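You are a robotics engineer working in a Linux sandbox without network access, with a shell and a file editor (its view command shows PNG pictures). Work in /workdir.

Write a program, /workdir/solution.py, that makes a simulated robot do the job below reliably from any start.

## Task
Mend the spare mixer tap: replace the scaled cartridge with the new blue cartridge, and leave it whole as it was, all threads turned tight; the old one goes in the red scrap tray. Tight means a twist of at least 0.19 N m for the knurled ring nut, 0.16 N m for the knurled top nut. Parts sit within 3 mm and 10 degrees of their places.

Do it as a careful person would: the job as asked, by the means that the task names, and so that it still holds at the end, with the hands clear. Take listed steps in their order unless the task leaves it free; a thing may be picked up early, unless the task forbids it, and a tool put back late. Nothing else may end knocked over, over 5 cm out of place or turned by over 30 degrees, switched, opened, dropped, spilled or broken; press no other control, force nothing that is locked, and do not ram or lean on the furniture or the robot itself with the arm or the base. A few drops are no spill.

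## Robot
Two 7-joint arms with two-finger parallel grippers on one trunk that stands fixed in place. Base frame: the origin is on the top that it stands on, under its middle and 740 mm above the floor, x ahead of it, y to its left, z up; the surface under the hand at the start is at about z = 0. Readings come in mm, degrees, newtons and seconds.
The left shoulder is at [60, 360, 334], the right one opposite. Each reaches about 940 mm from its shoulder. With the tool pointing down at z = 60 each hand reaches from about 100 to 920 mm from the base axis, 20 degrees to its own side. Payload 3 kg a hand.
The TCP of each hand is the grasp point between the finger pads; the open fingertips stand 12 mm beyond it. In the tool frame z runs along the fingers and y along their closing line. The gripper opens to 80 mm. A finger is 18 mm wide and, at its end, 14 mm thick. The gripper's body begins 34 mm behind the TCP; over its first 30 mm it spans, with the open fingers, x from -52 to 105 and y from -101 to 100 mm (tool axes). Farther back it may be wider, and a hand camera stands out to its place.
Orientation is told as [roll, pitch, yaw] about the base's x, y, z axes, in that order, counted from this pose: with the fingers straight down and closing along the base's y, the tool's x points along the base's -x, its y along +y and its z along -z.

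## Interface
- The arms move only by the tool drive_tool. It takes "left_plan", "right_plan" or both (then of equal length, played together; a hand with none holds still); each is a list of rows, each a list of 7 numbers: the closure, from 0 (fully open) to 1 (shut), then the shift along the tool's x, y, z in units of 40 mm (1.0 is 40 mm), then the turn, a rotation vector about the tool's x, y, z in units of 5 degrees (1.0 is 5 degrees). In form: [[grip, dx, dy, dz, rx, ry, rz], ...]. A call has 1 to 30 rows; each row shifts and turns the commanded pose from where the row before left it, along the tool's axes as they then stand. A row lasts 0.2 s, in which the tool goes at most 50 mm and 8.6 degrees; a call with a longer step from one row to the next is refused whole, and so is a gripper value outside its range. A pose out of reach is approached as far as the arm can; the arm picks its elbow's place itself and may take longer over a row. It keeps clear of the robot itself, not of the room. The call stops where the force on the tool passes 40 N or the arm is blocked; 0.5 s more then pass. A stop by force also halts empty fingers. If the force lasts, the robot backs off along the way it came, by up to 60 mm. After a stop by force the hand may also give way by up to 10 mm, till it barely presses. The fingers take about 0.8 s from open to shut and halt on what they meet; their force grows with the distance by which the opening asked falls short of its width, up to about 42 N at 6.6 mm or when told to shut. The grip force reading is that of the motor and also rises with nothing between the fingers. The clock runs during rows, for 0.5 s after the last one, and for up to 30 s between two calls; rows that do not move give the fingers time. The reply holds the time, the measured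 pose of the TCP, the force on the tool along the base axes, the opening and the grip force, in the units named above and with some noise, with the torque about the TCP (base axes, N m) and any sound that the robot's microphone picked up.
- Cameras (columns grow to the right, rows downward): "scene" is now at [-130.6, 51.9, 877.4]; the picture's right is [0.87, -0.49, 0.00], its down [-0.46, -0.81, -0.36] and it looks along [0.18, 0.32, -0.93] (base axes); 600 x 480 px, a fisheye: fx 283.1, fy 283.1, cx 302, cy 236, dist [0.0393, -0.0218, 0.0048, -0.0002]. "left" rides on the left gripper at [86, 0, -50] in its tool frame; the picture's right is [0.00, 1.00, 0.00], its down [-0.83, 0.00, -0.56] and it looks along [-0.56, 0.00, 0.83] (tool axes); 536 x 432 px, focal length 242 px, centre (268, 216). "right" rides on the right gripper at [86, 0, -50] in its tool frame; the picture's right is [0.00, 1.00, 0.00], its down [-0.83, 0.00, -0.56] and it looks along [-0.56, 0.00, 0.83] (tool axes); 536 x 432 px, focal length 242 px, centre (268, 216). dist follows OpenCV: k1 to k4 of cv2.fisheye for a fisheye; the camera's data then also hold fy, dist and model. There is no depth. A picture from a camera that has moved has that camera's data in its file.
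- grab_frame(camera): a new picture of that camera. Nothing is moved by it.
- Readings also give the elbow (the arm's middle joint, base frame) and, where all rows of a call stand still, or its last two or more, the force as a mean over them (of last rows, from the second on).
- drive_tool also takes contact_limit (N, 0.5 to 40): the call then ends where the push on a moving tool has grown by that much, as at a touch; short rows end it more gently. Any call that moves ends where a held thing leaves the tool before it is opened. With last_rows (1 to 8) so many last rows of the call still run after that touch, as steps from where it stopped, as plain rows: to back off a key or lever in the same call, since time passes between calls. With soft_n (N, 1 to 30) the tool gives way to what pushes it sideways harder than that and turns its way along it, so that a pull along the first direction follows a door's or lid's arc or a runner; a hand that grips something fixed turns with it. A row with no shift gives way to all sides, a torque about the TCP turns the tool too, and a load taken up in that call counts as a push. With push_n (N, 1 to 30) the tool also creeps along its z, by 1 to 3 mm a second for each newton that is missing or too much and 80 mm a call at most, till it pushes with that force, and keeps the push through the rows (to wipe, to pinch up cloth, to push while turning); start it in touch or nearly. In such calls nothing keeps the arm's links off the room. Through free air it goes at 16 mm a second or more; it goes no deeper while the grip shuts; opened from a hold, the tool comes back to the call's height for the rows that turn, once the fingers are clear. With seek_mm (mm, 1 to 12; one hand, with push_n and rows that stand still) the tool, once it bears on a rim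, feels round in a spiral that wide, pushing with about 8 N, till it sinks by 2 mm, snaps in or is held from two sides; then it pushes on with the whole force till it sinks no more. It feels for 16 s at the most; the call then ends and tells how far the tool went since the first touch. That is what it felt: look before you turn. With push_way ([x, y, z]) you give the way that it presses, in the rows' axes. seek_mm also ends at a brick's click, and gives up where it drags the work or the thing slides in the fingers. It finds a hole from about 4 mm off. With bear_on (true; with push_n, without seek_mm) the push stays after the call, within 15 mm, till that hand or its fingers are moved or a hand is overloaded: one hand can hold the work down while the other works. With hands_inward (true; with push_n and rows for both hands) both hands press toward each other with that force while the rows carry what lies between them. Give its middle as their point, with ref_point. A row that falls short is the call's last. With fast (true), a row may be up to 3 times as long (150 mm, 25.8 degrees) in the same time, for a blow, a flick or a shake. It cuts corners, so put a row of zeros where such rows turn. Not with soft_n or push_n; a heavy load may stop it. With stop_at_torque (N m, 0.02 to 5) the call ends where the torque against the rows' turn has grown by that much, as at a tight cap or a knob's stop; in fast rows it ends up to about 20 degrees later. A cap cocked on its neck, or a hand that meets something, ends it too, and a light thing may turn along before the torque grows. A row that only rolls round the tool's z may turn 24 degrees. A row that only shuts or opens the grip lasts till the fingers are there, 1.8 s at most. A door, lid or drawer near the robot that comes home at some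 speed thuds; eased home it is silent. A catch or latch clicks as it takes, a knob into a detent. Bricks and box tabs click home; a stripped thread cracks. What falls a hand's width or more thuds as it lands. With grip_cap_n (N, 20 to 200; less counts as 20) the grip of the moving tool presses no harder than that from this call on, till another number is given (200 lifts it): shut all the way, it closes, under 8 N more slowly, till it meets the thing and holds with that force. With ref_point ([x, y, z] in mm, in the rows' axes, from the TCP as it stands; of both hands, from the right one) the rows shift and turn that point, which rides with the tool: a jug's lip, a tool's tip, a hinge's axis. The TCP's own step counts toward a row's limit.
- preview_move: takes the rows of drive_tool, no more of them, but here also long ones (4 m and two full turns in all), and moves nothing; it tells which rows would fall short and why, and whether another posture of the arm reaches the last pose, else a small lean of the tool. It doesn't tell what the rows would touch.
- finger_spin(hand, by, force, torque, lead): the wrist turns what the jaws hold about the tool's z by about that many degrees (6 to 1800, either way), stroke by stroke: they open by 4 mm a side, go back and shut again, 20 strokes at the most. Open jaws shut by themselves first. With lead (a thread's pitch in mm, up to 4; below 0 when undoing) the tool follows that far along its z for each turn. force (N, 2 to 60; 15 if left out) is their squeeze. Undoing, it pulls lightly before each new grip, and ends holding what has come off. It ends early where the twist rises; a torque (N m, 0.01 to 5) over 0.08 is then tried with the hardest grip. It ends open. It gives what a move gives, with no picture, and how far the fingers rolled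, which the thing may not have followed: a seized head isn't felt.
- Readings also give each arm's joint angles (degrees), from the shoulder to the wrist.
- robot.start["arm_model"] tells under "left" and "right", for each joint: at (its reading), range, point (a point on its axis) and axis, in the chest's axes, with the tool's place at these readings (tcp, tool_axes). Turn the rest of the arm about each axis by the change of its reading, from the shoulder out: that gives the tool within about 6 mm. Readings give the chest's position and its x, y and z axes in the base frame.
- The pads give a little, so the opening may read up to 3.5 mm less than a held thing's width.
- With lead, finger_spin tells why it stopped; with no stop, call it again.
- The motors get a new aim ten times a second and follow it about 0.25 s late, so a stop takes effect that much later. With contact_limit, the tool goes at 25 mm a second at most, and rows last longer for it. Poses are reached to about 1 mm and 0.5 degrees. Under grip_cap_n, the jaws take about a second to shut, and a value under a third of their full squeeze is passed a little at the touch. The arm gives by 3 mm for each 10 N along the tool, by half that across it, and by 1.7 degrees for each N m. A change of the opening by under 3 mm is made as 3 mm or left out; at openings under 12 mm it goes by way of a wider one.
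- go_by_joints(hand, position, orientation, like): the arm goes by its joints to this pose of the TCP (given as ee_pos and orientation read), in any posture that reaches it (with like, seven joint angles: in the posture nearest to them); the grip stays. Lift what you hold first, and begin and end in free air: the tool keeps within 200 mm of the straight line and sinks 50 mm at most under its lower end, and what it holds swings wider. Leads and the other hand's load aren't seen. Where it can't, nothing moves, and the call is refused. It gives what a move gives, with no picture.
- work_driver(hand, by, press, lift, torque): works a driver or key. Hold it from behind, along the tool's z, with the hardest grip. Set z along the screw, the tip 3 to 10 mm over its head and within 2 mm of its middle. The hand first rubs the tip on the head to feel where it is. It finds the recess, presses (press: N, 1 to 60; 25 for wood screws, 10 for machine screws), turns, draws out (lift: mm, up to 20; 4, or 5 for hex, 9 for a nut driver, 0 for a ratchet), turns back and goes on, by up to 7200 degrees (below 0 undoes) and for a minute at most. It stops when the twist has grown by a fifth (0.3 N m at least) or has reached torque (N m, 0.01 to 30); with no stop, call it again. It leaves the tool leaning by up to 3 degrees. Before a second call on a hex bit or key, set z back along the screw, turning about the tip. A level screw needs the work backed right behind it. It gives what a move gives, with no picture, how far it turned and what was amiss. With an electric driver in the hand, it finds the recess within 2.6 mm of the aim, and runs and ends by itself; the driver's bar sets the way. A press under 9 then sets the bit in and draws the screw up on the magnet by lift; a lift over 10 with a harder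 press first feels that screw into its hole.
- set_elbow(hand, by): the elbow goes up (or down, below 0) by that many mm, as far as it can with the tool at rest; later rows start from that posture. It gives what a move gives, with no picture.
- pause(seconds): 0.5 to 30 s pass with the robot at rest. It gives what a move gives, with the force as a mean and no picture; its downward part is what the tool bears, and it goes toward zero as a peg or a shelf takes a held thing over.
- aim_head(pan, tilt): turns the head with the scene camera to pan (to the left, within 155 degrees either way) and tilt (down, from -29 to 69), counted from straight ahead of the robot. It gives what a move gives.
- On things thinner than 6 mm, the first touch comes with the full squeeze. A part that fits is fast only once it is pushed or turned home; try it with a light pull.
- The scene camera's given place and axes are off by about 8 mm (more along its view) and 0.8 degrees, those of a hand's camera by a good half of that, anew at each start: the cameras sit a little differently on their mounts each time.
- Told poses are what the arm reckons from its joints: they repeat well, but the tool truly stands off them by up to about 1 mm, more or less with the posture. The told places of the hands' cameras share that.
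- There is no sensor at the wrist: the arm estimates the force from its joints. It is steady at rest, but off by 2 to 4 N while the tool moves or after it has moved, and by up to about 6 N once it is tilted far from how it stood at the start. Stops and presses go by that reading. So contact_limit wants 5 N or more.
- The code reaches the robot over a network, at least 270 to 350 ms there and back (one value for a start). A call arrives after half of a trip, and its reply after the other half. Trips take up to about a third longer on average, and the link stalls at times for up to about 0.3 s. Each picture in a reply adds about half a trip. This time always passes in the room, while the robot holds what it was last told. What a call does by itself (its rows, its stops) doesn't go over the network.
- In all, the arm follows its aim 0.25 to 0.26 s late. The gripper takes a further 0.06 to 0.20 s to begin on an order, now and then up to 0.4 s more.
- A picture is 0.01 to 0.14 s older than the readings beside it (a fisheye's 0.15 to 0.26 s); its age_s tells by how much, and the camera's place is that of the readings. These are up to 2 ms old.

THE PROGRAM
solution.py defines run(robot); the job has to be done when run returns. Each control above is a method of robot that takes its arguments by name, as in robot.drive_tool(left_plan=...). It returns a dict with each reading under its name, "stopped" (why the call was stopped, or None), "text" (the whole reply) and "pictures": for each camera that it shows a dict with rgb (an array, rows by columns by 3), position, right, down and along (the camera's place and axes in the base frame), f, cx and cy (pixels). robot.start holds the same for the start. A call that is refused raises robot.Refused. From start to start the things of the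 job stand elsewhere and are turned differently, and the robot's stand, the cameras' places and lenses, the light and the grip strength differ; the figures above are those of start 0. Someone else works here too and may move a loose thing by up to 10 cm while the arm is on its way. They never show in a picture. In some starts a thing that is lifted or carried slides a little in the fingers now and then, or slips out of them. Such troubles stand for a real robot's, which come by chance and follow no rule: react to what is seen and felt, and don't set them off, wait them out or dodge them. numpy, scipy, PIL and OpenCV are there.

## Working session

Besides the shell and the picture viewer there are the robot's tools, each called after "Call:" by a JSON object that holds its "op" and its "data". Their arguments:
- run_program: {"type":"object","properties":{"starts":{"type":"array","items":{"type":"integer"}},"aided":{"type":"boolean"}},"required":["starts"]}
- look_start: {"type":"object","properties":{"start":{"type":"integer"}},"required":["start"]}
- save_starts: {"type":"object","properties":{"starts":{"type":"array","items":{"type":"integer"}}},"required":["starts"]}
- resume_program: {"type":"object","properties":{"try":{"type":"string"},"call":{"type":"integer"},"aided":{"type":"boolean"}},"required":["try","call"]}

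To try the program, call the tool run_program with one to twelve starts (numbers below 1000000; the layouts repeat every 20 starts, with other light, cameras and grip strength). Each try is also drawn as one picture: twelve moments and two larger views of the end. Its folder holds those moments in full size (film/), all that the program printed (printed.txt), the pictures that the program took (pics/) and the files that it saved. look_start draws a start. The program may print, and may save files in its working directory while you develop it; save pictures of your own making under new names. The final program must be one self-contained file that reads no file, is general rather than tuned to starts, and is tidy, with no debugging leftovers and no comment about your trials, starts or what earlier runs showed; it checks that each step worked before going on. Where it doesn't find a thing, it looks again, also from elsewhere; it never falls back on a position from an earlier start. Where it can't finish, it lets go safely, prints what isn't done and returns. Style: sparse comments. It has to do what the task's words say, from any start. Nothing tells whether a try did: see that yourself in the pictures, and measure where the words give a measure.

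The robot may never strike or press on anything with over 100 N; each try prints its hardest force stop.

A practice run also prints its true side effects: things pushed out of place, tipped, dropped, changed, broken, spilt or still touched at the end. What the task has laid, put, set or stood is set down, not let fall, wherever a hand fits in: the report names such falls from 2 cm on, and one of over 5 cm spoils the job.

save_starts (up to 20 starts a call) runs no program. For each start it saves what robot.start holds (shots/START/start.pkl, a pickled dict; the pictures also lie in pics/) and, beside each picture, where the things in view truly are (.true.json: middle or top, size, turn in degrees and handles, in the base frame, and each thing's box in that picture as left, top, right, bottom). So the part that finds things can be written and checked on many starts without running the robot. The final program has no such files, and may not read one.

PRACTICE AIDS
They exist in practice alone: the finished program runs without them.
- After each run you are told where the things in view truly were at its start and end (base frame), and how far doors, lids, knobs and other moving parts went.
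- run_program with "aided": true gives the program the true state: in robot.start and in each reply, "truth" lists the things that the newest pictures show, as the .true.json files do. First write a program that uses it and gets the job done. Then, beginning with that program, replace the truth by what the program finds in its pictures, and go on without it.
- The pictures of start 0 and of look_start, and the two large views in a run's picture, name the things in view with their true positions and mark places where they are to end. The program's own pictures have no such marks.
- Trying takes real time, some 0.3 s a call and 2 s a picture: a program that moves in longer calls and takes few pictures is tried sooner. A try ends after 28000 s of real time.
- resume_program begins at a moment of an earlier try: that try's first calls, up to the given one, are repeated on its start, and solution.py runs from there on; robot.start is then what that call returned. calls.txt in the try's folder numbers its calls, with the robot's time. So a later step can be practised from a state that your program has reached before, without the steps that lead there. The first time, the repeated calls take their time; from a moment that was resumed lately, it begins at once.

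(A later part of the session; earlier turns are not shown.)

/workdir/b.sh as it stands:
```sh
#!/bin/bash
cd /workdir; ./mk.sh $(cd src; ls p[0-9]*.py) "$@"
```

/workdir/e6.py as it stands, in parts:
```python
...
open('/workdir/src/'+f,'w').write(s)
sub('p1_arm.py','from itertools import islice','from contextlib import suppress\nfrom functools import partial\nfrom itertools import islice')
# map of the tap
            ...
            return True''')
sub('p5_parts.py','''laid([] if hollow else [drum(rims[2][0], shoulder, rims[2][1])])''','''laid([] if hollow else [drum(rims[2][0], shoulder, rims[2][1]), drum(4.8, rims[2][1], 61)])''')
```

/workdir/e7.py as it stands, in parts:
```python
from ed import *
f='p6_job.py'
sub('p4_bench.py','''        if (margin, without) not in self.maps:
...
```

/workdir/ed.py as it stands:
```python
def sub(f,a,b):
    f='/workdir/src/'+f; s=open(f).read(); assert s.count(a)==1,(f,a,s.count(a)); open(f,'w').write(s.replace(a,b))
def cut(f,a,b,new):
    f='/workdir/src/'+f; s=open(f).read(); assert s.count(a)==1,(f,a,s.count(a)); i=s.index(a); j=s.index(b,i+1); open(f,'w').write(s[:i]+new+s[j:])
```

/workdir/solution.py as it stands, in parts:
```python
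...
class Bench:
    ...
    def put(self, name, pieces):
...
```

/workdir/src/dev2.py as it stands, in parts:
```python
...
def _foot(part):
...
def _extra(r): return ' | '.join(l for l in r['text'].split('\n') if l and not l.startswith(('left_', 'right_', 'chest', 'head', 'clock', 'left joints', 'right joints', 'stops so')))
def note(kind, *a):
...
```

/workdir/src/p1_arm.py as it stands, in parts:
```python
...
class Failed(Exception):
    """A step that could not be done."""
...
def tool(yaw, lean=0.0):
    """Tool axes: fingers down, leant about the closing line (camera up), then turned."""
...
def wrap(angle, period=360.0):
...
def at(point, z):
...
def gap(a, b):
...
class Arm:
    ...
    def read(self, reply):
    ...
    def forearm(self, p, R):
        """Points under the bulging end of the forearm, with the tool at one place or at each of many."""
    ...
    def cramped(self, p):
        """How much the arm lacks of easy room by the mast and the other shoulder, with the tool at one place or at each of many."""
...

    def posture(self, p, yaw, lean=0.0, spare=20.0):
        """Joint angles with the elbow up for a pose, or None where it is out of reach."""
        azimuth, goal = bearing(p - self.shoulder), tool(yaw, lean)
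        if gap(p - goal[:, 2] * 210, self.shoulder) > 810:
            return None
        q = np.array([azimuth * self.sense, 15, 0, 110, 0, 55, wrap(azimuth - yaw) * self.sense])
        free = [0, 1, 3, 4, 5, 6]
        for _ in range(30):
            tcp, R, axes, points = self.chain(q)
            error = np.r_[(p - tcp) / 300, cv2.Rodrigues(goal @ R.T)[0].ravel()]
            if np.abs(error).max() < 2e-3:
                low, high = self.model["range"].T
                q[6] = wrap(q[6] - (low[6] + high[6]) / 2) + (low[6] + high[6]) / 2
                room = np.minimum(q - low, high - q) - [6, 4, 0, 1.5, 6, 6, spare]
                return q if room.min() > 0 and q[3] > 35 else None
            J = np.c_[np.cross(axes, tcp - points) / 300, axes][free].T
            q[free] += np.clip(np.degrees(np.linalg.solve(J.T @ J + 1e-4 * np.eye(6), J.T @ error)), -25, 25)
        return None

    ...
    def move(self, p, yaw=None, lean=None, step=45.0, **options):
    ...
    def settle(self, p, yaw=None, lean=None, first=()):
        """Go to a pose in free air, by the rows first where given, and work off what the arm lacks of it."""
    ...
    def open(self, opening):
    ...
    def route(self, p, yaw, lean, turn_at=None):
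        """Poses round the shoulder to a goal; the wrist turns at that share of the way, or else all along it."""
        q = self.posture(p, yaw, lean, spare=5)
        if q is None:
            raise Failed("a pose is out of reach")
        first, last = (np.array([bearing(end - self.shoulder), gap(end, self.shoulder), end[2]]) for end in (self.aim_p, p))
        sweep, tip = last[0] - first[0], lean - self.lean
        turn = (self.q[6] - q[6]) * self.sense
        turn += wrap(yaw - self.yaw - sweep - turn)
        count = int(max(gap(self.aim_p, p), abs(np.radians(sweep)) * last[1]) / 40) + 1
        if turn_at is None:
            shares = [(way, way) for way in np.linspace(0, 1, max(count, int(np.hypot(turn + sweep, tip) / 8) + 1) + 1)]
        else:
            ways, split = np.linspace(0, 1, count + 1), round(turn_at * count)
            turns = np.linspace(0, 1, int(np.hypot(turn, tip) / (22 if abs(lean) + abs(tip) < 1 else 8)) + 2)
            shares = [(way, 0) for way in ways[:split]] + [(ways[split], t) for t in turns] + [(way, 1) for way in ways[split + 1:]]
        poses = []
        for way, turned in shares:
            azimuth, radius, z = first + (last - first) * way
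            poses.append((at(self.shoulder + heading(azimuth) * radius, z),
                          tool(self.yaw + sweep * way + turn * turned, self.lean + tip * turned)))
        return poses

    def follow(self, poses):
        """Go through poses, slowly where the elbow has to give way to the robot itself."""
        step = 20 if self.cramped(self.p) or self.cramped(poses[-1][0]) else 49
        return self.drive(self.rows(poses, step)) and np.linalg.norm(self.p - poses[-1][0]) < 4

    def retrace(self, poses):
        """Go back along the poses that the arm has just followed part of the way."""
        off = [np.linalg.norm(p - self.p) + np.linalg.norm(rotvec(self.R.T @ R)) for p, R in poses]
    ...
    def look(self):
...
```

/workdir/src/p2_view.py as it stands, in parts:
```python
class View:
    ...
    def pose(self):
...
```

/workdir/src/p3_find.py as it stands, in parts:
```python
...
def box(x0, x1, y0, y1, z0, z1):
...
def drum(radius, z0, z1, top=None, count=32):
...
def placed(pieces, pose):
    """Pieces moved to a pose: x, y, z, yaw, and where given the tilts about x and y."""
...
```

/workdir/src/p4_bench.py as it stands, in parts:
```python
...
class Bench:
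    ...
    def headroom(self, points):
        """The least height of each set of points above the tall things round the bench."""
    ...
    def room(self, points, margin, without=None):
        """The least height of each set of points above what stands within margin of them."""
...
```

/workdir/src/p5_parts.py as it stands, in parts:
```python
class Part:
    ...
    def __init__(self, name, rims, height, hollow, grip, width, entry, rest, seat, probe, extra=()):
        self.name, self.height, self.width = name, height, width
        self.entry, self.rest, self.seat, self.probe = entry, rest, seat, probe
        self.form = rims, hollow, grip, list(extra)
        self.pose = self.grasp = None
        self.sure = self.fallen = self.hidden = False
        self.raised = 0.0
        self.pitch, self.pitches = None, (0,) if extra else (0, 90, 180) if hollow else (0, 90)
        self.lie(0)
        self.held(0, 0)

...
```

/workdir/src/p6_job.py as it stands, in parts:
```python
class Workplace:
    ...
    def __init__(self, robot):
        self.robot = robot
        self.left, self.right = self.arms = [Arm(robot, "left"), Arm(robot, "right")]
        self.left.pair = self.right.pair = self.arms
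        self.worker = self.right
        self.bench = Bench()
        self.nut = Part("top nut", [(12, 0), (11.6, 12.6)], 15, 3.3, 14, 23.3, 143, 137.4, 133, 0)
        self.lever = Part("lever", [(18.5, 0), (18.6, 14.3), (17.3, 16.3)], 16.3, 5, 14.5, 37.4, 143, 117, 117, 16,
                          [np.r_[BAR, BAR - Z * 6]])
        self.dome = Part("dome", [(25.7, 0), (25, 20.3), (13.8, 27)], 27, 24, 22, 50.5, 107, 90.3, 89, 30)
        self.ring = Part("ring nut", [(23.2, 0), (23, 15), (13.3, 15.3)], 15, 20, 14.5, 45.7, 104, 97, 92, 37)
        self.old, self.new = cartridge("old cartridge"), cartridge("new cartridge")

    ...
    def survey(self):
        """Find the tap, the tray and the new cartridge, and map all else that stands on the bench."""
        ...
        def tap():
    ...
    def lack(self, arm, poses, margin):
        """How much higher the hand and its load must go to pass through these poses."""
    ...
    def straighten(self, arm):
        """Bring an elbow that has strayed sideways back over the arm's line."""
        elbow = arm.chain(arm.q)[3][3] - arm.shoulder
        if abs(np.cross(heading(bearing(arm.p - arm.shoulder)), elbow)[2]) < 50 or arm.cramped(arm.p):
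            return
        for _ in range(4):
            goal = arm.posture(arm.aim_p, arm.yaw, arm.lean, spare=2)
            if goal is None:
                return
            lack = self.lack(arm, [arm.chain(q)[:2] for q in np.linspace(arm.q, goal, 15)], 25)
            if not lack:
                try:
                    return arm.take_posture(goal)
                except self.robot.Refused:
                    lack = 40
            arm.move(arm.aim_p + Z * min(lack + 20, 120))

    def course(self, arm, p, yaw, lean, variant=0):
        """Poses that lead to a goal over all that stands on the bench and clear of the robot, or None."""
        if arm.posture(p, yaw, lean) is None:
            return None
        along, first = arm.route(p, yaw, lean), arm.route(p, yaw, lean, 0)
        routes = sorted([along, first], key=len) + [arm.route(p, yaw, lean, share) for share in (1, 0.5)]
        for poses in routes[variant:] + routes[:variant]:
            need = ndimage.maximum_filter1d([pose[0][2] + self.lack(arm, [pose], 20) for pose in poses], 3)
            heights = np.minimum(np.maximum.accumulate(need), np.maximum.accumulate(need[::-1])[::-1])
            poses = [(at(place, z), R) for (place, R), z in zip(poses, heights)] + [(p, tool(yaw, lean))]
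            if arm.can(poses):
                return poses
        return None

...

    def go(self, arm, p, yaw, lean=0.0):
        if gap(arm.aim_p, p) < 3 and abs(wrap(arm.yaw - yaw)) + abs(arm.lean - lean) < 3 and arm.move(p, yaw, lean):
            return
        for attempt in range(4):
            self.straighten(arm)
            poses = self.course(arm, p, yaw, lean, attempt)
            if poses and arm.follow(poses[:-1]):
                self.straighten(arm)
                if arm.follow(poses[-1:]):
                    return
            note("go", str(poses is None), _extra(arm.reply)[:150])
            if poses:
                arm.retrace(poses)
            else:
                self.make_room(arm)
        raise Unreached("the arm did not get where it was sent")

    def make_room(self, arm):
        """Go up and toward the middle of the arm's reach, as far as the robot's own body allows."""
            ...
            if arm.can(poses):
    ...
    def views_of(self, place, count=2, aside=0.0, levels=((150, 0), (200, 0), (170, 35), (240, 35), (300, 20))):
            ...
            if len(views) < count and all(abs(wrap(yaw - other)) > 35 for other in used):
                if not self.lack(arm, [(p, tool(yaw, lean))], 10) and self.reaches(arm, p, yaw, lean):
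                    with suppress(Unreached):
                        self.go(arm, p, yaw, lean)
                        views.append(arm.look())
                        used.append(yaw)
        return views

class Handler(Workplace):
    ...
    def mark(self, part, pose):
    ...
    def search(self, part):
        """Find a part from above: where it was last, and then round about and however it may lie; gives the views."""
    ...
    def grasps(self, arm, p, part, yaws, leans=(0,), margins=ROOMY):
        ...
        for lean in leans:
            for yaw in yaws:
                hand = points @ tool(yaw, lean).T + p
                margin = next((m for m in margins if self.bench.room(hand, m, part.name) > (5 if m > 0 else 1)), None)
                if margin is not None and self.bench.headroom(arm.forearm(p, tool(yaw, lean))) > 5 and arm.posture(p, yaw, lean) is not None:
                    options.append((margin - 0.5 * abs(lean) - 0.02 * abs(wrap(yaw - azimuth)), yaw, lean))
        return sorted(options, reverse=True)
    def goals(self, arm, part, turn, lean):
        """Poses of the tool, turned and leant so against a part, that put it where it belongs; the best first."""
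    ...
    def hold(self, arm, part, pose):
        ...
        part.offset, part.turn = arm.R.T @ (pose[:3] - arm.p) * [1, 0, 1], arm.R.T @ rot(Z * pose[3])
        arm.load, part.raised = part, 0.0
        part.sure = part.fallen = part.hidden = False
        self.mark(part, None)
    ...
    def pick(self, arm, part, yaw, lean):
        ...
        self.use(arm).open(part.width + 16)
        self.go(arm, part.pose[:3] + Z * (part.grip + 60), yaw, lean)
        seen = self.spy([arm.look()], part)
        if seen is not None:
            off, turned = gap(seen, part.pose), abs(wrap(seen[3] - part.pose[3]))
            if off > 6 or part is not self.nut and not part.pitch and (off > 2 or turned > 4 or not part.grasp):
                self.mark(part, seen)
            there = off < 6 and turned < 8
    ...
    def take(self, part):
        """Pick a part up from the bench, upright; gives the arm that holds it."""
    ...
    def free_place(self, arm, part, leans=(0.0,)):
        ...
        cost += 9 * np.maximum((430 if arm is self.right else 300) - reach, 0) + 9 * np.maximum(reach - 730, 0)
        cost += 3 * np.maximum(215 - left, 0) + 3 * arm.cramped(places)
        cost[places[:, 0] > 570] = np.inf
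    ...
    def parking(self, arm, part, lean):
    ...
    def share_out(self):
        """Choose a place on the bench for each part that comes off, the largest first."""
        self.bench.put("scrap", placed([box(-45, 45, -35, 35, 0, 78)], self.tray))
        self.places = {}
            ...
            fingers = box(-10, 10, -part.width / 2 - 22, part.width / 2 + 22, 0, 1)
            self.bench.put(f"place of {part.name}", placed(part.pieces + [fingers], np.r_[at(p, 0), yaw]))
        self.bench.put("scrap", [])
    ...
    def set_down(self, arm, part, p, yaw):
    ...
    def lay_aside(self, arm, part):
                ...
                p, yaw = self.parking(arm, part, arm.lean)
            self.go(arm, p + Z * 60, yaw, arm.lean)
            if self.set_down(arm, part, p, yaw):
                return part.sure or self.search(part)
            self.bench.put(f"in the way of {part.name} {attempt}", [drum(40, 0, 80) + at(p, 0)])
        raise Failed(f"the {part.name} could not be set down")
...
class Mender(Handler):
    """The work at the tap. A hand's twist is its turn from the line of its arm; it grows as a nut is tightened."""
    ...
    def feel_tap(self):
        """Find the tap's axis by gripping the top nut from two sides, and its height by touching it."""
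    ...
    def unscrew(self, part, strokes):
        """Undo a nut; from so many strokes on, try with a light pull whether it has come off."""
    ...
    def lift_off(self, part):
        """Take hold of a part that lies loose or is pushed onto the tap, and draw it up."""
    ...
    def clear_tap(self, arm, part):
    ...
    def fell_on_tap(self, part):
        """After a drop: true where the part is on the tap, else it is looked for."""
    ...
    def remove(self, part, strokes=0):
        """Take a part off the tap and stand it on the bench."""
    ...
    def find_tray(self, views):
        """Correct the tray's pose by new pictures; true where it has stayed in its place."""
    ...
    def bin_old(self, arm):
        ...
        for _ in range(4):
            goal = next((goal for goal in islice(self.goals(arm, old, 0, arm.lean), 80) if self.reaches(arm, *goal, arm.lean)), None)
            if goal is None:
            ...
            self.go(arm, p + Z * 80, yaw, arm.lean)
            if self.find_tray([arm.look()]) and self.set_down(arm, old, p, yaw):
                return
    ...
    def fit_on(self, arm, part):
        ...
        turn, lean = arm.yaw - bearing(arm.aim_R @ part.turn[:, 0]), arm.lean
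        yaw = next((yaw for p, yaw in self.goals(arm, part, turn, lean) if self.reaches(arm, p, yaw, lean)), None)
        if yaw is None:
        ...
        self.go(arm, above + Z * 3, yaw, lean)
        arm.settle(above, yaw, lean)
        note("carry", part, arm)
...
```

```bash
cd /workdir && grep -n "spare" src/*.py | cut -c1-140; python - <<'E'
from ed import *
sub('p1_arm.py','''    def posture(self, p, yaw, lean=0.0, spare=20.0):
        """Joint angles with the elbow up for a pose, or None where it is out of reach."""''','''    def posture(self, p, yaw, lean=0.0, care=1.0):
        """Joint angles with the elbow up for a pose, or None where it is out of reach; care scales the margins."""''')
sub('p1_arm.py','self.shoulder) > 810:','self.shoulder) > 825 - 15 * care:')
sub('p1_arm.py','''- [6, 4, 0, 1.5, 6, 6, spare]
                return q if room.min() > 0 and q[3] > 35 else None''','''- care * np.array([6, 4, 0, 1.5, 6, 6, 20])
                return q if room.min() > 0 and q[3] > 25 + 10 * care else None''')
sub('p1_arm.py','lean, spare=5)','lean, 0.25)')
sub('p6_job.py','arm.lean, spare=2)','arm.lean, 0.1)')
sub('p6_job.py','''clear of the robot, or None."""
        if arm.posture(p, yaw, lean) is None:''','''clear of the robot, or None.

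        A cramped arm that finds no way backs out first."""
        if arm.posture(p, yaw, lean, 0.25) is None:''')
sub('p6_job.py','''                return poses
        return None

    def reaches(self, arm, p, yaw, lean=0.0):
        return self.course(arm, p, yaw, lean) is not None
''','''                return poses
        if arm.cramped(arm.p) and self.make_room(arm):
            self.straighten(arm)
            return self.course(arm, p, yaw, lean, variant)
        return None

    def reaches(self, arm, p, yaw, lean=0.0):
        return arm.posture(p, yaw, lean) is not None and self.course(arm, p, yaw, lean) is not None
''')
sub('p6_job.py','''    def go(self, arm, p, yaw, lean=0.0):''','''    def go(self, arm, p, yaw, lean=0.0, attempts=4):''')
sub('p6_job.py','''        for attempt in range(4):
            self.straighten(arm)''','''        for attempt in range(attempts):
            self.straighten(arm)''')
sub('p6_job.py','''                        self.go(arm, p, yaw, lean)
                        views''','''                        self.go(arm, p, yaw, lean, 2)
                        views''')
sub('p6_job.py','3 * arm.cramped(places)','arm.cramped(places) ** 2 / 13')
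sub('p6_job.py','placed([box(-45, 45, -35, 35, 0, 78)], self.tray)','placed([drum(20, 0, 78)], self.tray)')
sub('p6_job.py','''                if margin is not None and self.bench.headroom(arm.forearm(p, tool(yaw, lean))) > 5 and arm.posture(p, yaw, lean) is not None:
                    options.append''','''                if margin is None or self.bench.headroom(arm.forearm(p, tool(yaw, lean))) <= 5:
                    continue
                if arm.posture(p, yaw, lean) is not None and arm.posture(p + Z * 60, yaw, lean, 0.5) is not None:
                    options.append''')
E
python t21.py 035_start108 035_start96 035_start90 035_start100 035_start101 035_start106
```

```text
src/p1_arm.py:136:    def posture(self, p, yaw, lean=0.0, spare=20.0):
src/p1_arm.py:149:                room = np.minimum(q - low, high - q) - [6, 4, 0, 1.5, 6, 6, spare]
src/p1_arm.py:242:        q = self.posture(p, yaw, lean, spare=5)
src/p6_job.py:129:            goal = arm.posture(arm.aim_p, arm.yaw, arm.lean, spare=2)
035_start108 {'lever': (array([100., 120.]), np.int64(270)), 'dome': (array([320., 220.]), np.int64(0)), 'ring nut': (array([340., 330.]), np.int64(330)), 'top nut': (array([280., 370.]), np.int64(90))}
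035_start96 {'lever': (array([150.,  90.]), np.int64(210)), 'dome': (array([340., 250.]), np.int64(15)), 'ring nut': (array([260., 250.]), np.int64(150)), 'top nut': (array([280., 330.]), np.int64(90))}
035_start90 {'lever': (array([370., 110.]), np.int64(45)), 'dome': (array([330., 200.]), np.int64(180)), 'ring nut': (array([140., 160.]), np.int64(0)), 'top nut': (array([130.,  70.]), np.int64(0))}
035_start100 {'lever': (array([190., 170.]), np.int64(345)), 'dome': (array([360., 110.]), np.int64(345)), 'ring nut': (array([260., 260.]), np.int64(165)), 'top nut': (array([140.,  50.]), np.int64(345))}
035_start101 {'lever': (array([150., 100.]), np.int64(240)), 'dome': (array([200., 200.]), np.int64(0)), 'ring nut': (array([370., 310.]), np.int64(345)), 'top nut': (array([360., 210.]), np.int64(0))}
035_start106 {'lever': (array([400.,  40.]), np.int64(315)), 'dome': (array([380., 140.]), np.int64(180)), 'ring nut': (array([170., 170.]), np.int64(135)), 'top nut': (array([430., 120.]), np.int64(0))}
```

View /workdir/v/a.png

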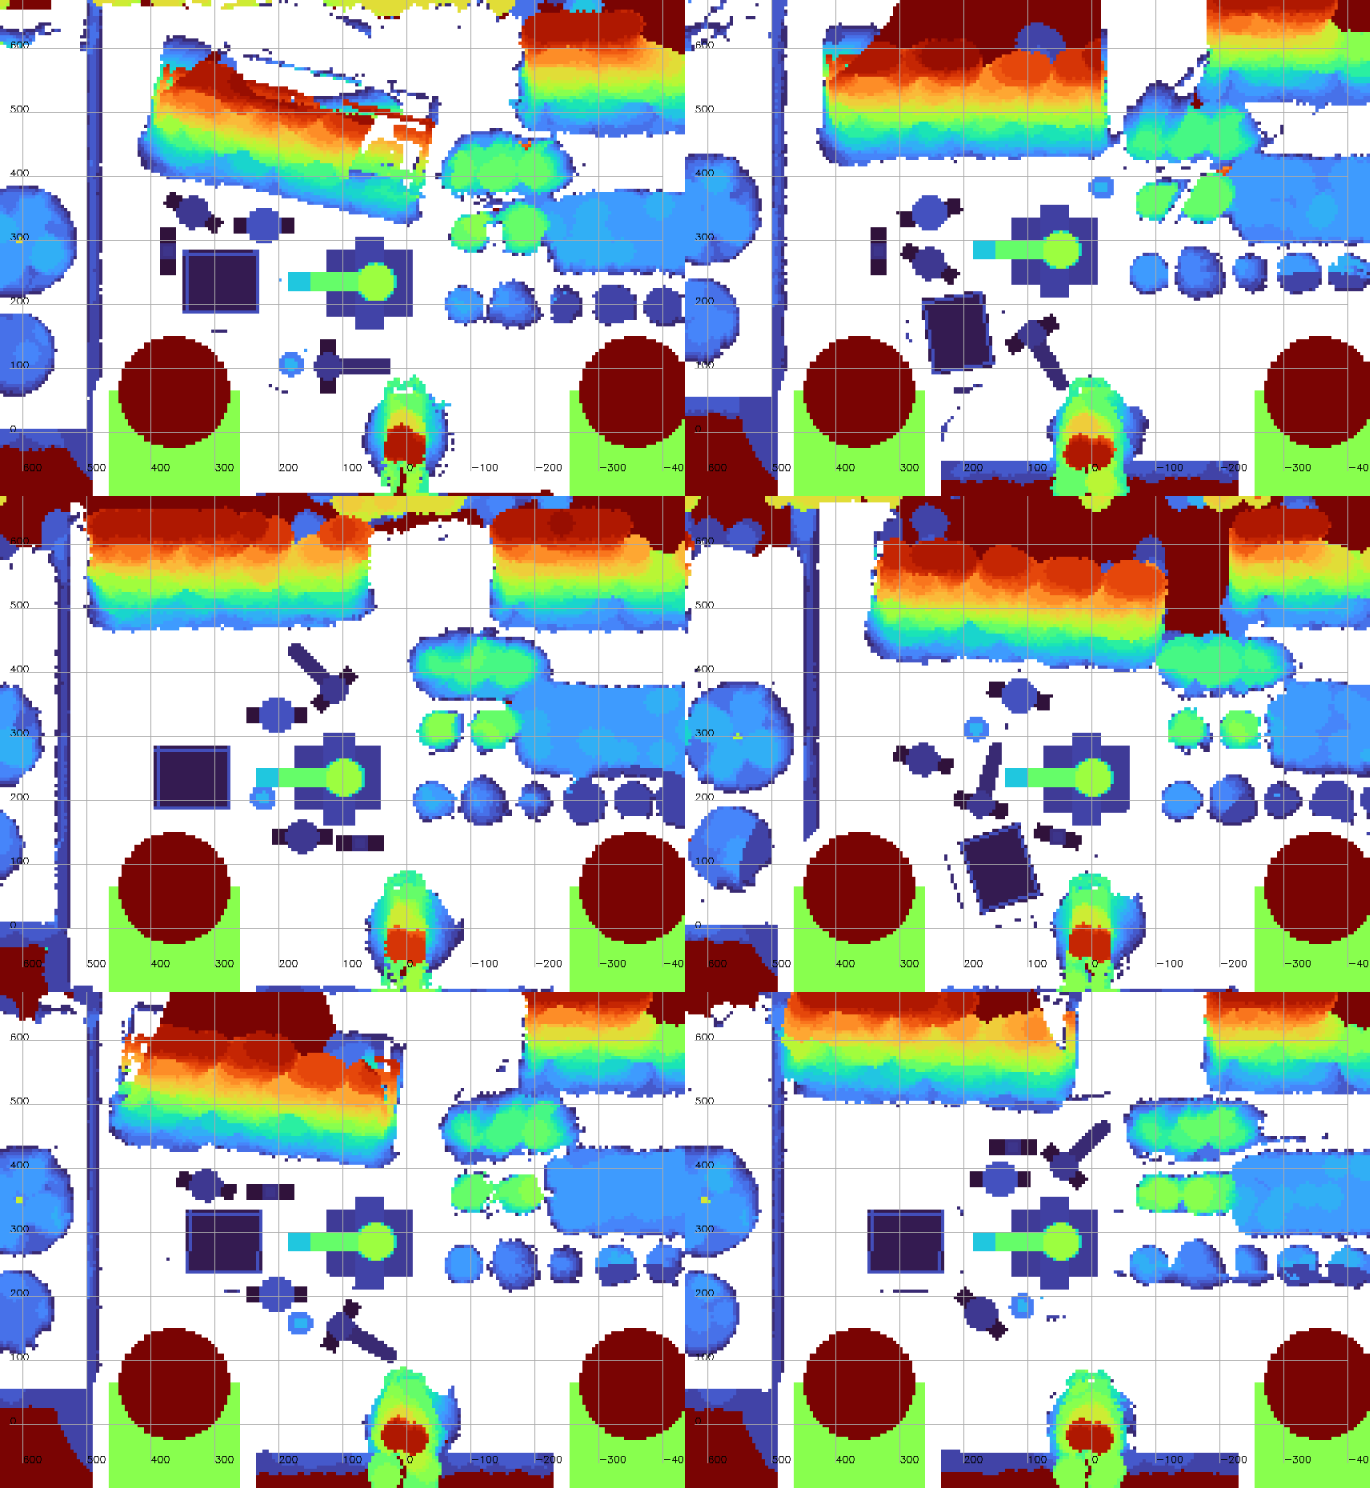

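```bash
cd /workdir && python - <<'E'
from ed import *
sub('p5_parts.py','''        self.raised = 0.0
''','''        self.raised, self.shunned = 0.0, []
''')
sub('p6_job.py','''        self.go(arm, part.pose[:3] + Z * (part.grip + 60), yaw, lean)
        seen''','''        try:
            self.go(arm, part.pose[:3] + Z * (part.grip + 60), yaw, lean)
        except Unreached:
            part.shunned.append((arm, yaw))
            return False
        seen''')
sub('p6_job.py','''        arm.load, part.raised = part, 0.0
''','''        arm.load, part.raised, part.shunned = part, 0.0, []
''')
sub('p6_job.py','''            for yaw in yaws:
                hand = points''','''            for yaw in yaws:
                if any(other is arm and abs(wrap(yaw - tried)) < 25 for other, tried in part.shunned):
                    continue
                hand = points''')
sub('p6_job.py','''            self.go(arm, p + Z * 60, yaw, arm.lean)
            if self.set_down(arm, part, p, yaw):
                return part.sure or self.search(part)
''','''            if self.arrives(arm, p + Z * 60, yaw) and self.set_down(arm, part, p, yaw):
                return part.sure or self.search(part)
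''')
sub('p6_job.py','''    def make_room(self, arm):''','''    def arrives(self, arm, p, yaw, lean=None):
        """Try to go to a pose; true where the arm got there."""
        try:
            self.go(arm, p, yaw, arm.lean if lean is None else lean, 2)
        except Unreached:
            return False
        return True

    def make_room(self, arm):''')
sub('p6_job.py','''        try:
            self.go(arm, part.pose[:3] + Z * (part.grip + 60), yaw, lean)
        except Unreached:
            part.shunned''','''        if not self.arrives(arm, part.pose[:3] + Z * (part.grip + 60), yaw, lean):
            part.shunned''')
sub('p6_job.py','''self.reaches(arm, p, yaw, lean):
                    with suppress(Unreached):
                        self.go(arm, p, yaw, lean, 2)
                        views.append(arm.look())
                        used.append(yaw)
''','''self.reaches(arm, p, yaw, lean) and self.arrives(arm, p, yaw, lean):
                    views.append(arm.look())
                    used.append(yaw)
''')
cut('p6_job.py','''        yaw = next((yaw for p, yaw in self.goals(arm, part, turn, lean) if self.reaches''','''        arm.settle(above, yaw, lean)''','''        for p, yaw in self.goals(arm, part, turn, lean):
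            above = at(self.axis, 113 if part is self.new else 155) - tool(yaw, lean) @ part.offset
            if self.reaches(arm, p, yaw, lean) and self.arrives(arm, above + Z * 3, yaw, lean):
                break
        else:
            return False
''')
cut('p6_job.py','''            goal = next((goal for goal in islice(self.goals(arm, old, 0, arm.lean), 80)''','''            if self.find_tray([arm.look()])''','''            for p, yaw in islice(self.goals(arm, old, 0, arm.lean), 80):
                if self.reaches(arm, p, yaw, arm.lean) and self.arrives(arm, p + Z * 80, yaw):
                    break
            else:
                self.lay_aside(arm, old)
                arm = self.take(old)
                continue
''')
E
sed -n '/^class Unreached/,/^def rot/p' src/p1_arm.py; grep -n "self.go(" src/p6_job.py; sed -n '/def go(/,/def make_room/p' src/p6_job.py
```

```text
class Unreached(Failed):
    """The arm was stopped on its way."""


class Dropped(Failed):
    """The held part has left the fingers."""


def rot(vector):
182:            self.go(arm, p, yaw, arm.lean if lean is None else lean, 2)
555:            self.go(arm, p + Z * 60, yaw, arm.lean)
565:        self.go(arm, p + Z * 60, yaw, lean)
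585:            self.go(arm, at(self.axis, height), self.azimuth - (self.TIGHT_END if twist is None else twist))
671:        self.go(self.use(arm), at(self.axis, 175 + part.raised), yaw, lean)
867:            self.go(arm, at(self.axis, 175), yaw)
    def go(self, arm, p, yaw, lean=0.0, attempts=4):
        if gap(arm.aim_p, p) < 3 and abs(wrap(arm.yaw - yaw)) + abs(arm.lean - lean) < 3 and arm.move(p, yaw, lean):
            return
        for attempt in range(attempts):
            self.straighten(arm)
            poses = self.course(arm, p, yaw, lean, attempt)
            if poses and arm.follow(poses[:-1]):
                self.straighten(arm)
                if arm.follow(poses[-1:]):
                    return
            note("go", str(poses is None), _extra(arm.reply)[:150])
            if poses:
                arm.retrace(poses)
            else:
                self.make_room(arm)
        raise Unreached("the arm did not get where it was sent")

    def arrives(self, arm, p, yaw, lean=None):
        """Try to go to a pose; true where the arm got there."""
        try:
            self.go(arm, p, yaw, arm.lean if lean is None else lean, 2)
        except Unreached:
            return False
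        return True

    def make_room(self, arm):
```

```bash
cd /workdir && python - <<'E'
from ed import *
cut('p1_arm.py','class Unreached','class Dropped','')
cut('p6_job.py','''    def go(self, arm, p, yaw, lean=0.0, attempts=4):''','''    def make_room(self, arm):''','''    def arrives(self, arm, p, yaw, lean, attempts=2):
        """Travel to a pose; false where the arm did not get there."""
        if gap(arm.aim_p, p) < 3 and abs(wrap(arm.yaw - yaw)) + abs(arm.lean - lean) < 3 and arm.move(p, yaw, lean):
            return True
        for attempt in range(attempts):
            self.straighten(arm)
            poses = self.course(arm, p, yaw, lean, attempt)
            if poses and arm.follow(poses[:-1]):
                self.straighten(arm)
                if arm.follow(poses[-1:]):
                    return True
            note("go", str(poses is None), _extra(arm.reply)[:150])
            if poses is None:
                self.make_room(arm)
                continue
            self.bumps += bool(arm.reply["stopped"])
            arm.retrace(poses)
            if self.bumps > 8:
                raise Failed("the arm keeps being stopped on its way")
        return False

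    def go(self, arm, p, yaw, lean=0.0):
        if not self.arrives(arm, p, yaw, lean, 4):
            raise Failed("the arm did not get where it was sent")

''')
sub('p6_job.py','self.arrives(arm, p + Z * 60, yaw)','self.arrives(arm, p + Z * 60, yaw, arm.lean)')
sub('p6_job.py','self.arrives(arm, p + Z * 80, yaw)','self.arrives(arm, p + Z * 80, yaw, arm.lean)')
sub('p6_job.py','''        self.worker = self.right
        self.bench''','''        self.worker, self.bumps = self.right, 0
        self.bench''')
E
cat > src/x8.py <<'E'


def _tip(self, part):
    arm = self.worker
    rng = np.random.default_rng(int(abs(self.tap[0] * 1000)) + len(self.robot.log))
    self.bench.put(f"place of {part.name}", [])
    p, yaw = self.places.pop(part, None) or self.parking(arm, part, 0)
    p = at(p, part.grip + 75)
    for lean in rng.permutation([45, 35, -35, 50]):
        if self.reaches(arm, p, yaw, lean) and not self.lack(arm, [(p, tool(yaw, lean))], 10) and self.arrives(arm, p, yaw, lean): break
    else:
        self.go(arm, p, yaw)
    arm.open(part.width + 14)
    part.pose, part.fallen, part.sure = np.r_[at(arm.p, 0), 0], True, False
    try:
        self.fell_on_tap(part)
        note("FOUND", part.name, part.pitch, part.pose, str(_foot(part)))
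        arm = self.take(part)
        self.lay_aside(arm, part)
        note("STOOD", part.name, str(_foot(part)))
    except Failed as e:
        note("FAIL", part.name, str(e))
        if self.worker.load: self.worker.open(80)
        self.worker.move(at(self.worker.aim_p, 200))
        self.mark(part, part.pose)
def _steps(self):
    def job():
        self.survey(); self.share_out(); self.feel_tap()
        self.unscrew(self.nut, 5); self.clear_tap(self.worker, self.nut); _tip(self, self.nut)
        self.remove(self.lever)
        self.lift_off(self.dome); self.clear_tap(self.worker, self.dome); _tip(self, self.dome)
        self.unscrew(self.ring, 4); self.clear_tap(self.worker, self.ring); _tip(self, self.ring)
        self.take(self.new); _tip(self, self.new)
    yield "test", job
Mender.steps = _steps
E
./b.sh dev1.py dev2.py x8.py; python -c "import ast;ast.parse(open('solution.py').read())"; grep -n Unreached solution.py
```

```text
1861 ../solution.py
```

Call:
{"op": "run_program", "data": {"starts": [104,105,106,109,102,100], "aided": true}}

```text
start 104: the program ran to its end; ended at 690 s after 487 calls; force stops 0; side effects: none; picture: runs/036_start104/film.png
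truly, at the start (base frame, mm): blue cartridge middle [370.0, 186.0, 36.0], turned 107.0 degrees; loose chrome lever middle [282.0, 135.0, 125.0], turned -90.0 degrees; chrome dome middle [282.0, 95.0, 103.0], turned -90.0 degrees; knurled top nut middle [282.0, 95.0, 141.0], turned -90.0 degrees; mend scrap top [198.0, 279.0, 4.0], turned 81.0 degrees; vent tube middle [462.0, -43.0, 51.0], turned 90.0 degrees; tap leaflet middle [616.0, 197.0, 133.0], turned -88.0 degrees; vent tube middle [462.0, -105.0, 51.0], turned 90.0 degrees; green baby bottle middle [357.0, -50.0, 55.0], turned -70.0 degrees; vent tube middle [462.0, -167.0, 51.0], turned 90.0 degrees; pan support middle [347.0, 650.0, 22.0], turned -70.0 degrees; vent stand middle [462.0, -105.0, 23.0], turned -90.0 degrees; yellow baby bottle middle [357.0, -133.0, 55.0], turned -50.0 degrees; yellow hood middle [247.0, -43.0, 23.0], turned 90.0 degrees
truly, at the end (base frame, mm): blue cartridge middle [368.0, 159.0, 36.0], turned -81.0 degrees; loose chrome lever middle [132.0, 72.0, 8.0], turned 46.0 degrees; knurled ring nut middle [360.0, 260.0, 8.0], turned 155.0 degrees; chrome dome middle [400.0, 91.0, 14.0], turned 73.0 degrees; knurled top nut middle [159.0, 170.0, 8.0], turned 177.0 degrees; scaled cartridge middle [281.0, 95.0, 107.0], turned -90.0 degrees; mend scrap top [198.0, 279.0, 4.0], turned 81.0 degrees; vent tube middle [462.0, -43.0, 51.0], turned 90.0 degrees; green baby bottle middle [357.0, -50.0, 55.0], turned -70.0 degrees; tap leaflet middle [616.0, 197.0, 133.0], turned -88.0 degrees; red scrap tray middle [198.0, 279.0, 13.0], turned 81.0 degrees; yellow hood middle [247.0, -43.0, 23.0], turned 90.0 degrees; vent tube middle [462.0, -105.0, 51.0], turned 90.0 degrees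; yellow baby bottle middle [357.0, -133.0, 55.0], turned -50.0 degrees; vent stand middle [462.0, -105.0, 23.0], turned -90.0 degrees; vent tube middle [462.0, -167.0, 51.0], turned 90.0 degrees
The tap is mended.

start 105: the program ran to its end; ended at 654 s after 472 calls; force stops 0; side effects: none; picture: runs/036_start105/film.png
truly, at the start (base frame, mm): blue cartridge middle [366.0, 163.0, 36.0], turned 161.0 degrees; loose chrome lever middle [282.0, 85.0, 125.0], turned -90.0 degrees; chrome dome middle [282.0, 45.0, 103.0], turned -90.0 degrees; knurled top nut middle [282.0, 45.0, 141.0], turned -90.0 degrees; mend scrap top [217.0, 238.0, 4.0], turned -173.0 degrees; vent tube middle [462.0, -93.0, 51.0], turned 90.0 degrees; vent tube middle [462.0, -155.0, 51.0], turned 90.0 degrees; vent tube middle [462.0, -217.0, 51.0], turned 90.0 degrees; vent stand middle [462.0, -155.0, 23.0], turned -90.0 degrees; green baby bottle middle [357.0, -100.0, 55.0], turned -70.0 degrees; yellow baby bottle middle [357.0, -183.0, 55.0], turned -50.0 degrees; tap leaflet middle [612.0, 176.0, 133.0], turned -86.0 degrees; yellow hood middle [247.0, -93.0, 23.0], turned 90.0 degrees; baby bottle leaflet middle [631.0, -405.0, 133.0], turned -90.0 degrees; pink collar middle [247.0, -171.0, 10.0], turned 90.0 degrees
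truly, at the end (base frame, mm): blue cartridge middle [342.0, 199.0, 36.0], turned 58.0 degrees; loose chrome lever middle [427.0, 68.0, 8.0], turned -134.0 degrees; knurled ring nut middle [420.0, 140.0, 8.0], turned -150.0 degrees; chrome dome middle [160.0, 90.0, 14.0], turned -59.0 degrees; knurled top nut middle [370.0, 249.0, 8.0], turned 62.0 degrees; scaled cartridge middle [281.0, 45.0, 107.0], turned -90.0 degrees; mend scrap top [217.0, 238.0, 4.0], turned -173.0 degrees; red scrap tray middle [217.0, 238.0, 13.0], turned -173.0 degrees; tap leaflet middle [612.0, 176.0, 133.0], turned -86.0 degrees; green baby bottle middle [357.0, -100.0, 55.0], turned -70.0 degrees; vent tube middle [462.0, -93.0, 51.0], turned 90.0 degrees; yellow hood middle [247.0, -93.0, 23.0], turned 90.0 degrees; vent tube middle [462.0, -155.0, 51.0], turned 90.0 degrees; yellow baby bottle middle [357.0, -183.0, 55.0], turned -50.0 degrees; vent stand middle [462.0, -155.0, 23.0], turned -90.0 degrees; pink collar middle [247.0, -171.0, 10.0], turned 90.0 degrees
The tap is mended.

start 106: the program ran to its end; ended at 758 s after 527 calls; force stops 0; side effects: none; picture: runs/036_start106/film.png
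truly, at the start (base frame, mm): blue cartridge middle [180.0, 105.0, 36.0], turned -80.0 degrees; loose chrome lever middle [282.0, 85.0, 125.0], turned -90.0 degrees; chrome dome middle [282.0, 45.0, 103.0], turned -90.0 degrees; knurled top nut middle [282.0, 45.0, 141.0], turned -90.0 degrees; mend scrap top [282.0, 285.0, 4.0], turned -90.0 degrees; vent tube middle [462.0, -93.0, 51.0], turned 90.0 degrees; tap leaflet middle [613.0, 240.0, 133.0], turned -93.0 degrees; vent tube middle [462.0, -155.0, 51.0], turned 90.0 degrees; vent tube middle [462.0, -217.0, 51.0], turned 90.0 degrees; green baby bottle middle [357.0, -100.0, 55.0], turned -70.0 degrees; vent stand middle [462.0, -155.0, 23.0], turned -90.0 degrees
truly, at the end (base frame, mm): blue cartridge middle [208.0, 160.0, 36.0], turned -76.0 degrees; knurled ring nut middle [139.0, 151.0, 8.0], turned 77.0 degrees; scaled cartridge middle [281.0, 45.0, 107.0], turned -90.0 degrees; mend scrap top [282.0, 285.0, 4.0], turned -90.0 degrees; red scrap tray middle [282.0, 285.0, 13.0], turned -90.0 degrees; yellow hood middle [247.0, -93.0, 23.0], turned 90.0 degrees; pink collar middle [247.0, -171.0, 10.0], turned 90.0 degrees; yellow baby bottle middle [357.0, -183.0, 55.0], turned -50.0 degrees; tap leaflet middle [613.0, 240.0, 133.0], turned -93.0 degrees
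The tap is mended.

start 109: the program ran to its end; ended at 726 s after 493 calls; force stops 0; side effects: none; picture: runs/036_start109/film.png
truly, at the start (base frame, mm): blue cartridge middle [140.0, 72.0, 36.0], turned -87.0 degrees; loose chrome lever middle [282.0, 85.0, 125.0], turned -90.0 degrees; chrome dome middle [282.0, 45.0, 103.0], turned -90.0 degrees; knurled top nut middle [282.0, 45.0, 141.0], turned -90.0 degrees; mend scrap top [282.0, 285.0, 4.0], turned -90.0 degrees; vent tube middle [462.0, -93.0, 51.0], turned 90.0 degrees; vent tube middle [462.0, -155.0, 51.0], turned 90.0 degrees; vent tube middle [462.0, -217.0, 51.0], turned 90.0 degrees; tap leaflet middle [567.0, 177.0, 133.0], turned -105.0 degrees; vent stand middle [462.0, -155.0, 23.0], turned -90.0 degrees; green baby bottle middle [357.0, -100.0, 55.0], turned -70.0 degrees; yellow baby bottle middle [357.0, -183.0, 55.0], turned -50.0 degrees; pan support middle [347.0, 600.0, 22.0], turned -70.0 degrees; red scrap tray middle [282.0, 285.0, 13.0], turned -90.0 degrees; yellow hood middle [247.0, -93.0, 23.0], turned 90.0 degrees
truly, at the end (base frame, mm): blue cartridge middle [191.0, 110.0, 36.0], turned 74.0 degrees; loose chrome lever middle [205.0, 181.0, 8.0], turned -149.0 degrees; knurled ring nut middle [401.0, 230.0, 8.0], turned -82.0 degrees; chrome dome middle [370.0, 110.0, 14.0], turned -59.0 degrees; knurled top nut middle [361.0, 270.0, 8.0], turned 173.0 degrees; scaled cartridge middle [281.0, 45.0, 107.0], turned -89.0 degrees; mend scrap top [282.0, 285.0, 4.0], turned -90.0 degrees; yellow hood middle [247.0, -93.0, 23.0], turned 90.0 degrees; red scrap tray middle [282.0, 285.0, 13.0], turned -90.0 degrees; green baby bottle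 middle [357.0, -100.0, 55.0], turned -70.0 degrees; pink collar middle [247.0, -171.0, 10.0], turned 90.0 degrees; vent tube middle [462.0, -93.0, 51.0], turned 90.0 degrees; yellow baby bottle middle [357.0, -183.0, 55.0], turned -50.0 degrees; tap leaflet middle [567.0, 177.0, 133.0], turned -105.0 degrees; vent tube middle [462.0, -155.0, 51.0], turned 90.0 degrees; teat middle [247.0, -249.0, 19.0], turned 90.0 degrees
The tap is mended.

start 102: the program ran to its end; ended at 798 s after 532 calls; force stops 0; side effects: none; picture: runs/036_start102/film.png
truly, at the start (base frame, mm): loose chrome lever middle [282.0, 385.0, 125.0], turned -90.0 degrees; chrome dome middle [282.0, 345.0, 103.0], turned -90.0 degrees; knurled top nut middle [282.0, 345.0, 141.0], turned -90.0 degrees; mend scrap top [282.0, 585.0, 4.0], turned -90.0 degrees; vent tube middle [462.0, 83.0, 51.0], turned 90.0 degrees; vent tube middle [462.0, 145.0, 51.0], turned 90.0 degrees; vent tube middle [462.0, 207.0, 51.0], turned 90.0 degrees; yellow baby bottle middle [357.0, 117.0, 55.0], turned -50.0 degrees; vent stand middle [462.0, 145.0, 23.0], turned -90.0 degrees; green baby bottle middle [357.0, 200.0, 55.0], turned -70.0 degrees; baby bottle leaflet middle [631.0, -105.0, 133.0], turned -90.0 degrees; tap leaflet middle [628.0, 493.0, 133.0], turned -90.0 degrees; yellow hood middle [247.0, 207.0, 23.0], turned 90.0 degrees
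truly, at the end (base frame, mm): blue cartridge middle [401.0, 282.0, 36.0], turned 158.0 degrees; loose chrome lever middle [39.0, 203.0, 8.0], turned -18.0 degrees; knurled ring nut middle [150.0, 210.0, 8.0], turned 33.0 degrees; chrome dome middle [140.0, 80.0, 14.0], turned 148.0 degrees; knurled top nut middle [380.0, 330.0, 8.0], turned -56.0 degrees; scaled cartridge middle [280.0, 345.0, 107.0], turned -90.0 degrees; mend scrap top [282.0, 585.0, 4.0], turned -90.0 degrees; vent tube middle [462.0, 207.0, 51.0], turned 90.0 degrees; green baby bottle middle [357.0, 200.0, 55.0], turned -70.0 degrees; vent tube middle [462.0, 145.0, 51.0], turned 90.0 degrees; yellow baby bottle middle [357.0, 117.0, 55.0], turned -50.0 degrees; vent stand middle [462.0, 145.0, 23.0], turned -90.0 degrees; vent tube middle [462.0, 83.0, 51.0], turned 90.0 degrees; yellow hood middle [247.0, 207.0, 23.0], turned 90.0 degrees; pink collar middle [247.0, 129.0, 10.0], turned 90.0 degrees; tap leaflet middle [628.0, 493.0, 133.0], turned -90.0 degrees
The tap is mended.

start 100: the program ran to its end; ended at 666 s after 492 calls; force stops 1, the hardest at 40 N; side effects: none; picture: runs/036_start100/film.png
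truly, at the start (base frame, mm): blue cartridge middle [309.0, 180.0, 36.0], turned 177.0 degrees; loose chrome lever middle [232.0, 35.0, 125.0], turned -90.0 degrees; chrome dome middle [232.0, -5.0, 103.0], turned -90.0 degrees; knurled top nut middle [232.0, -5.0, 141.0], turned -90.0 degrees; mend scrap top [88.0, 142.0, 4.0], turned 17.0 degrees; vent tube middle [412.0, -143.0, 51.0], turned 90.0 degrees; tap leaflet middle [520.0, 120.0, 133.0], turned -94.0 degrees; vent tube middle [412.0, -205.0, 51.0], turned 90.0 degrees; pan support middle [297.0, 550.0, 22.0], turned -70.0 degrees; vent tube middle [412.0, -267.0, 51.0], turned 90.0 degrees; green baby bottle middle [307.0, -150.0, 55.0], turned -70.0 degrees; vent stand middle [412.0, -205.0, 23.0], turned -90.0 degrees
truly, at the end (base frame, mm): blue cartridge middle [308.0, 60.0, 36.0], turned -76.0 degrees; loose chrome lever middle [229.0, 160.0, 8.0], turned 165.0 degrees; knurled ring nut middle [339.0, 10.0, 8.0], turned -168.0 degrees; chrome dome middle [359.0, 110.0, 14.0], turned -92.0 degrees; knurled top nut middle [140.0, 50.0, 8.0], turned 165.0 degrees; scaled cartridge middle [231.0, -5.0, 107.0], turned -90.0 degrees; mend scrap top [88.0, 142.0, 4.0], turned 17.0 degrees; tap leaflet middle [520.0, 120.0, 133.0], turned -94.0 degrees; vent tube middle [412.0, -143.0, 51.0], turned 90.0 degrees; green baby bottle middle [307.0, -150.0, 55.0], turned -70.0 degrees; yellow hood middle [197.0, -143.0, 23.0], turned 90.0 degrees; red scrap tray middle [88.0, 142.0, 13.0], turned 17.0 degrees; vent tube middle [412.0, -205.0, 51.0], turned 90.0 degrees; yellow baby bottle middle [307.0, -233.0, 55.0], turned -50.0 degrees; vent stand middle [412.0, -205.0, 23.0], turned -90.0 degrees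; pink collar middle [197.0, -221.0, 10.0], turned 90.0 degrees
The tap is mended.
```

```bash
cd /workdir; for d in runs/036*; do echo == $d; grep -E "FOUND|STOOD|FAIL|plan|tumble| go " $d/notes.txt | sed -e 's/np.float64//g; s/np.int64//g; s/array//g; s/  */ /g' | cut -c1-200; done
```

```text
== runs/036_start100
164 FOUND top nut 0 [139.7 50.47 0. 0. ] (([140., 50., 8.]), 165.0, 0)
198 STOOD top nut (([140., 50., 8.]), 165.0, 0)
267 FOUND dome 0 [359.09 109.75 0. 0. ] (([360., 110., 14.]), -77.0, 0)
292 STOOD dome (([359., 110., 14.]), -92.0, 0)
374 FOUND ring nut 0 [250.44 241.13 0. 0. ] (([250., 241., 8.]), 79.0, 0)
397 STOOD ring nut (([339., 10., 8.]), -168.0, 0)
436 FOUND new cartridge 0 [309.7 60.2 0. 0. ] (([309.6 , 60.46, 36. ]), 111.0, 0)
490 STOOD new cartridge (([309.46, 60.36, 36. ]), -76.0, 0)
== runs/036_start102
170 FOUND top nut 0 [379.18 330.75 0. 0. ] (([379., 331., 8.]), -55.0, 0)
205 STOOD top nut (([380., 330., 8.]), -56.0, 0)
280 FOUND dome 0 [169.26 59.18 0. 0. ] (([169., 59., 14.]), -85.0, 0)
304 STOOD dome (([140., 80., 14.]), 148.0, 0)
383 FOUND ring nut 0 [160.04 224.17 0. 0. ] (([160., 224., 8.]), 25.0, 0)
419 STOOD ring nut (([150., 210., 8.]), 33.0, 0)
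469 FOUND new cartridge 0 [370.1 419.9 0. 0. ] (([407.27, 420.21, 36. ]), -122.0, 0)
530 STOOD new cartridge (([400.44, 280.61, 36. ]), 158.0, 0)
== runs/036_start104
154 FOUND top nut 0 [159.77 169.5 0. 0. ] (([160., 170., 8.]), -168.0, 0)
191 STOOD top nut (([159., 170., 8.]), 177.0, 0)
273 FOUND dome 0 [400.51 100.35 0. 0. ] (([400., 100., 14.]), 88.0, 0)
299 STOOD dome (([400., 91., 14.]), 73.0, 0)
368 FOUND ring nut 0 [353.08 269.9 0. 0. ] (([352., 269., 8.]), 155.0, 0)
392 STOOD ring nut (([360., 260., 8.]), 155.0, 0)
432 FOUND new cartridge 0 [369.9 159.6 0. 0. ] (([369.49, 158.18, 36. ]), -83.0, 0)
485 STOOD new cartridge (([369.48, 159.23, 36. ]), -81.0, 0)
== runs/036_start105
151 FOUND top nut 0 [361.16 247.93 0. 0. ] (([362., 248., 8.]), 55.0, 0)
189 STOOD top nut (([370., 249., 8.]), 62.0, 0)
266 FOUND dome 0 [159.03 89.22 0. 0. ] (([160., 89., 14.]), -59.0, 0)
288 STOOD dome (([160., 90., 14.]), -59.0, 0)
357 FOUND ring nut 0 [420.46 152.81 0. 0. ] (([421., 152., 8.]), -112.0, 0)
383 STOOD ring nut (([420., 140., 8.]), -150.0, 0)
446 FOUND new cartridge 0 [369.52 208.02 0. 16. ] (([369.54, 208.64, 36. ]), 104.0, 0)
470 STOOD new cartridge (([340.73, 199.79, 36. ]), 58.0, 0)
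== runs/036_start106
157 FOUND top nut 0 [425.11 107.47 0. 0. ] (([425., 107., 8.]), -179.0, 0)
225 STOOD top nut (([443., 126., 8.]), -153.0, 0)
296 FOUND dome 0 [380.56 140.19 0. 0. ] (([381., 141., 14.]), 127.0, 0)
321 STOOD dome (([380., 141., 14.]), 149.0, 0)
402 FOUND ring nut 0 [188.93 176.1 0. 0. ] (([188., 176., 8.]), 55.0, 0)
429 STOOD ring nut (([139., 151., 8.]), 77.0, 0)
499 FOUND new cartridge 0 [221.49 152.8 0. 20. ] (([220.58, 152.51, 36. ]), 109.0, 0)
525 STOOD new cartridge (([209.46, 160.36, 36. ]), -76.0, 0)
== runs/036_start109
167 FOUND top nut 0 [120.68 117.3 0. 0. ] (([121., 118., 8.]), -90.0, 0)
205 STOOD top nut (([361., 270., 8.]), 173.0, 0)
276 FOUND dome 0 [359.12 159.8 0. 0. ] (([360., 160., 14.]), 129.0, 0)
300 STOOD dome (([370., 110., 14.]), -59.0, 0)
372 FOUND ring nut 0 [409.28 221.22 0. 0. ] (([410., 221., 8.]), -82.0, 0)
398 STOOD ring nut (([401., 230., 8.]), -82.0, 0)
438 FOUND new cartridge 0 [190.7 109.3 0. 0. ] (([190.54, 109.34, 36. ]), 77.0, 0)
491 STOOD new cartridge (([189.56, 110.41, 36. ]), 74.0, 0)
```

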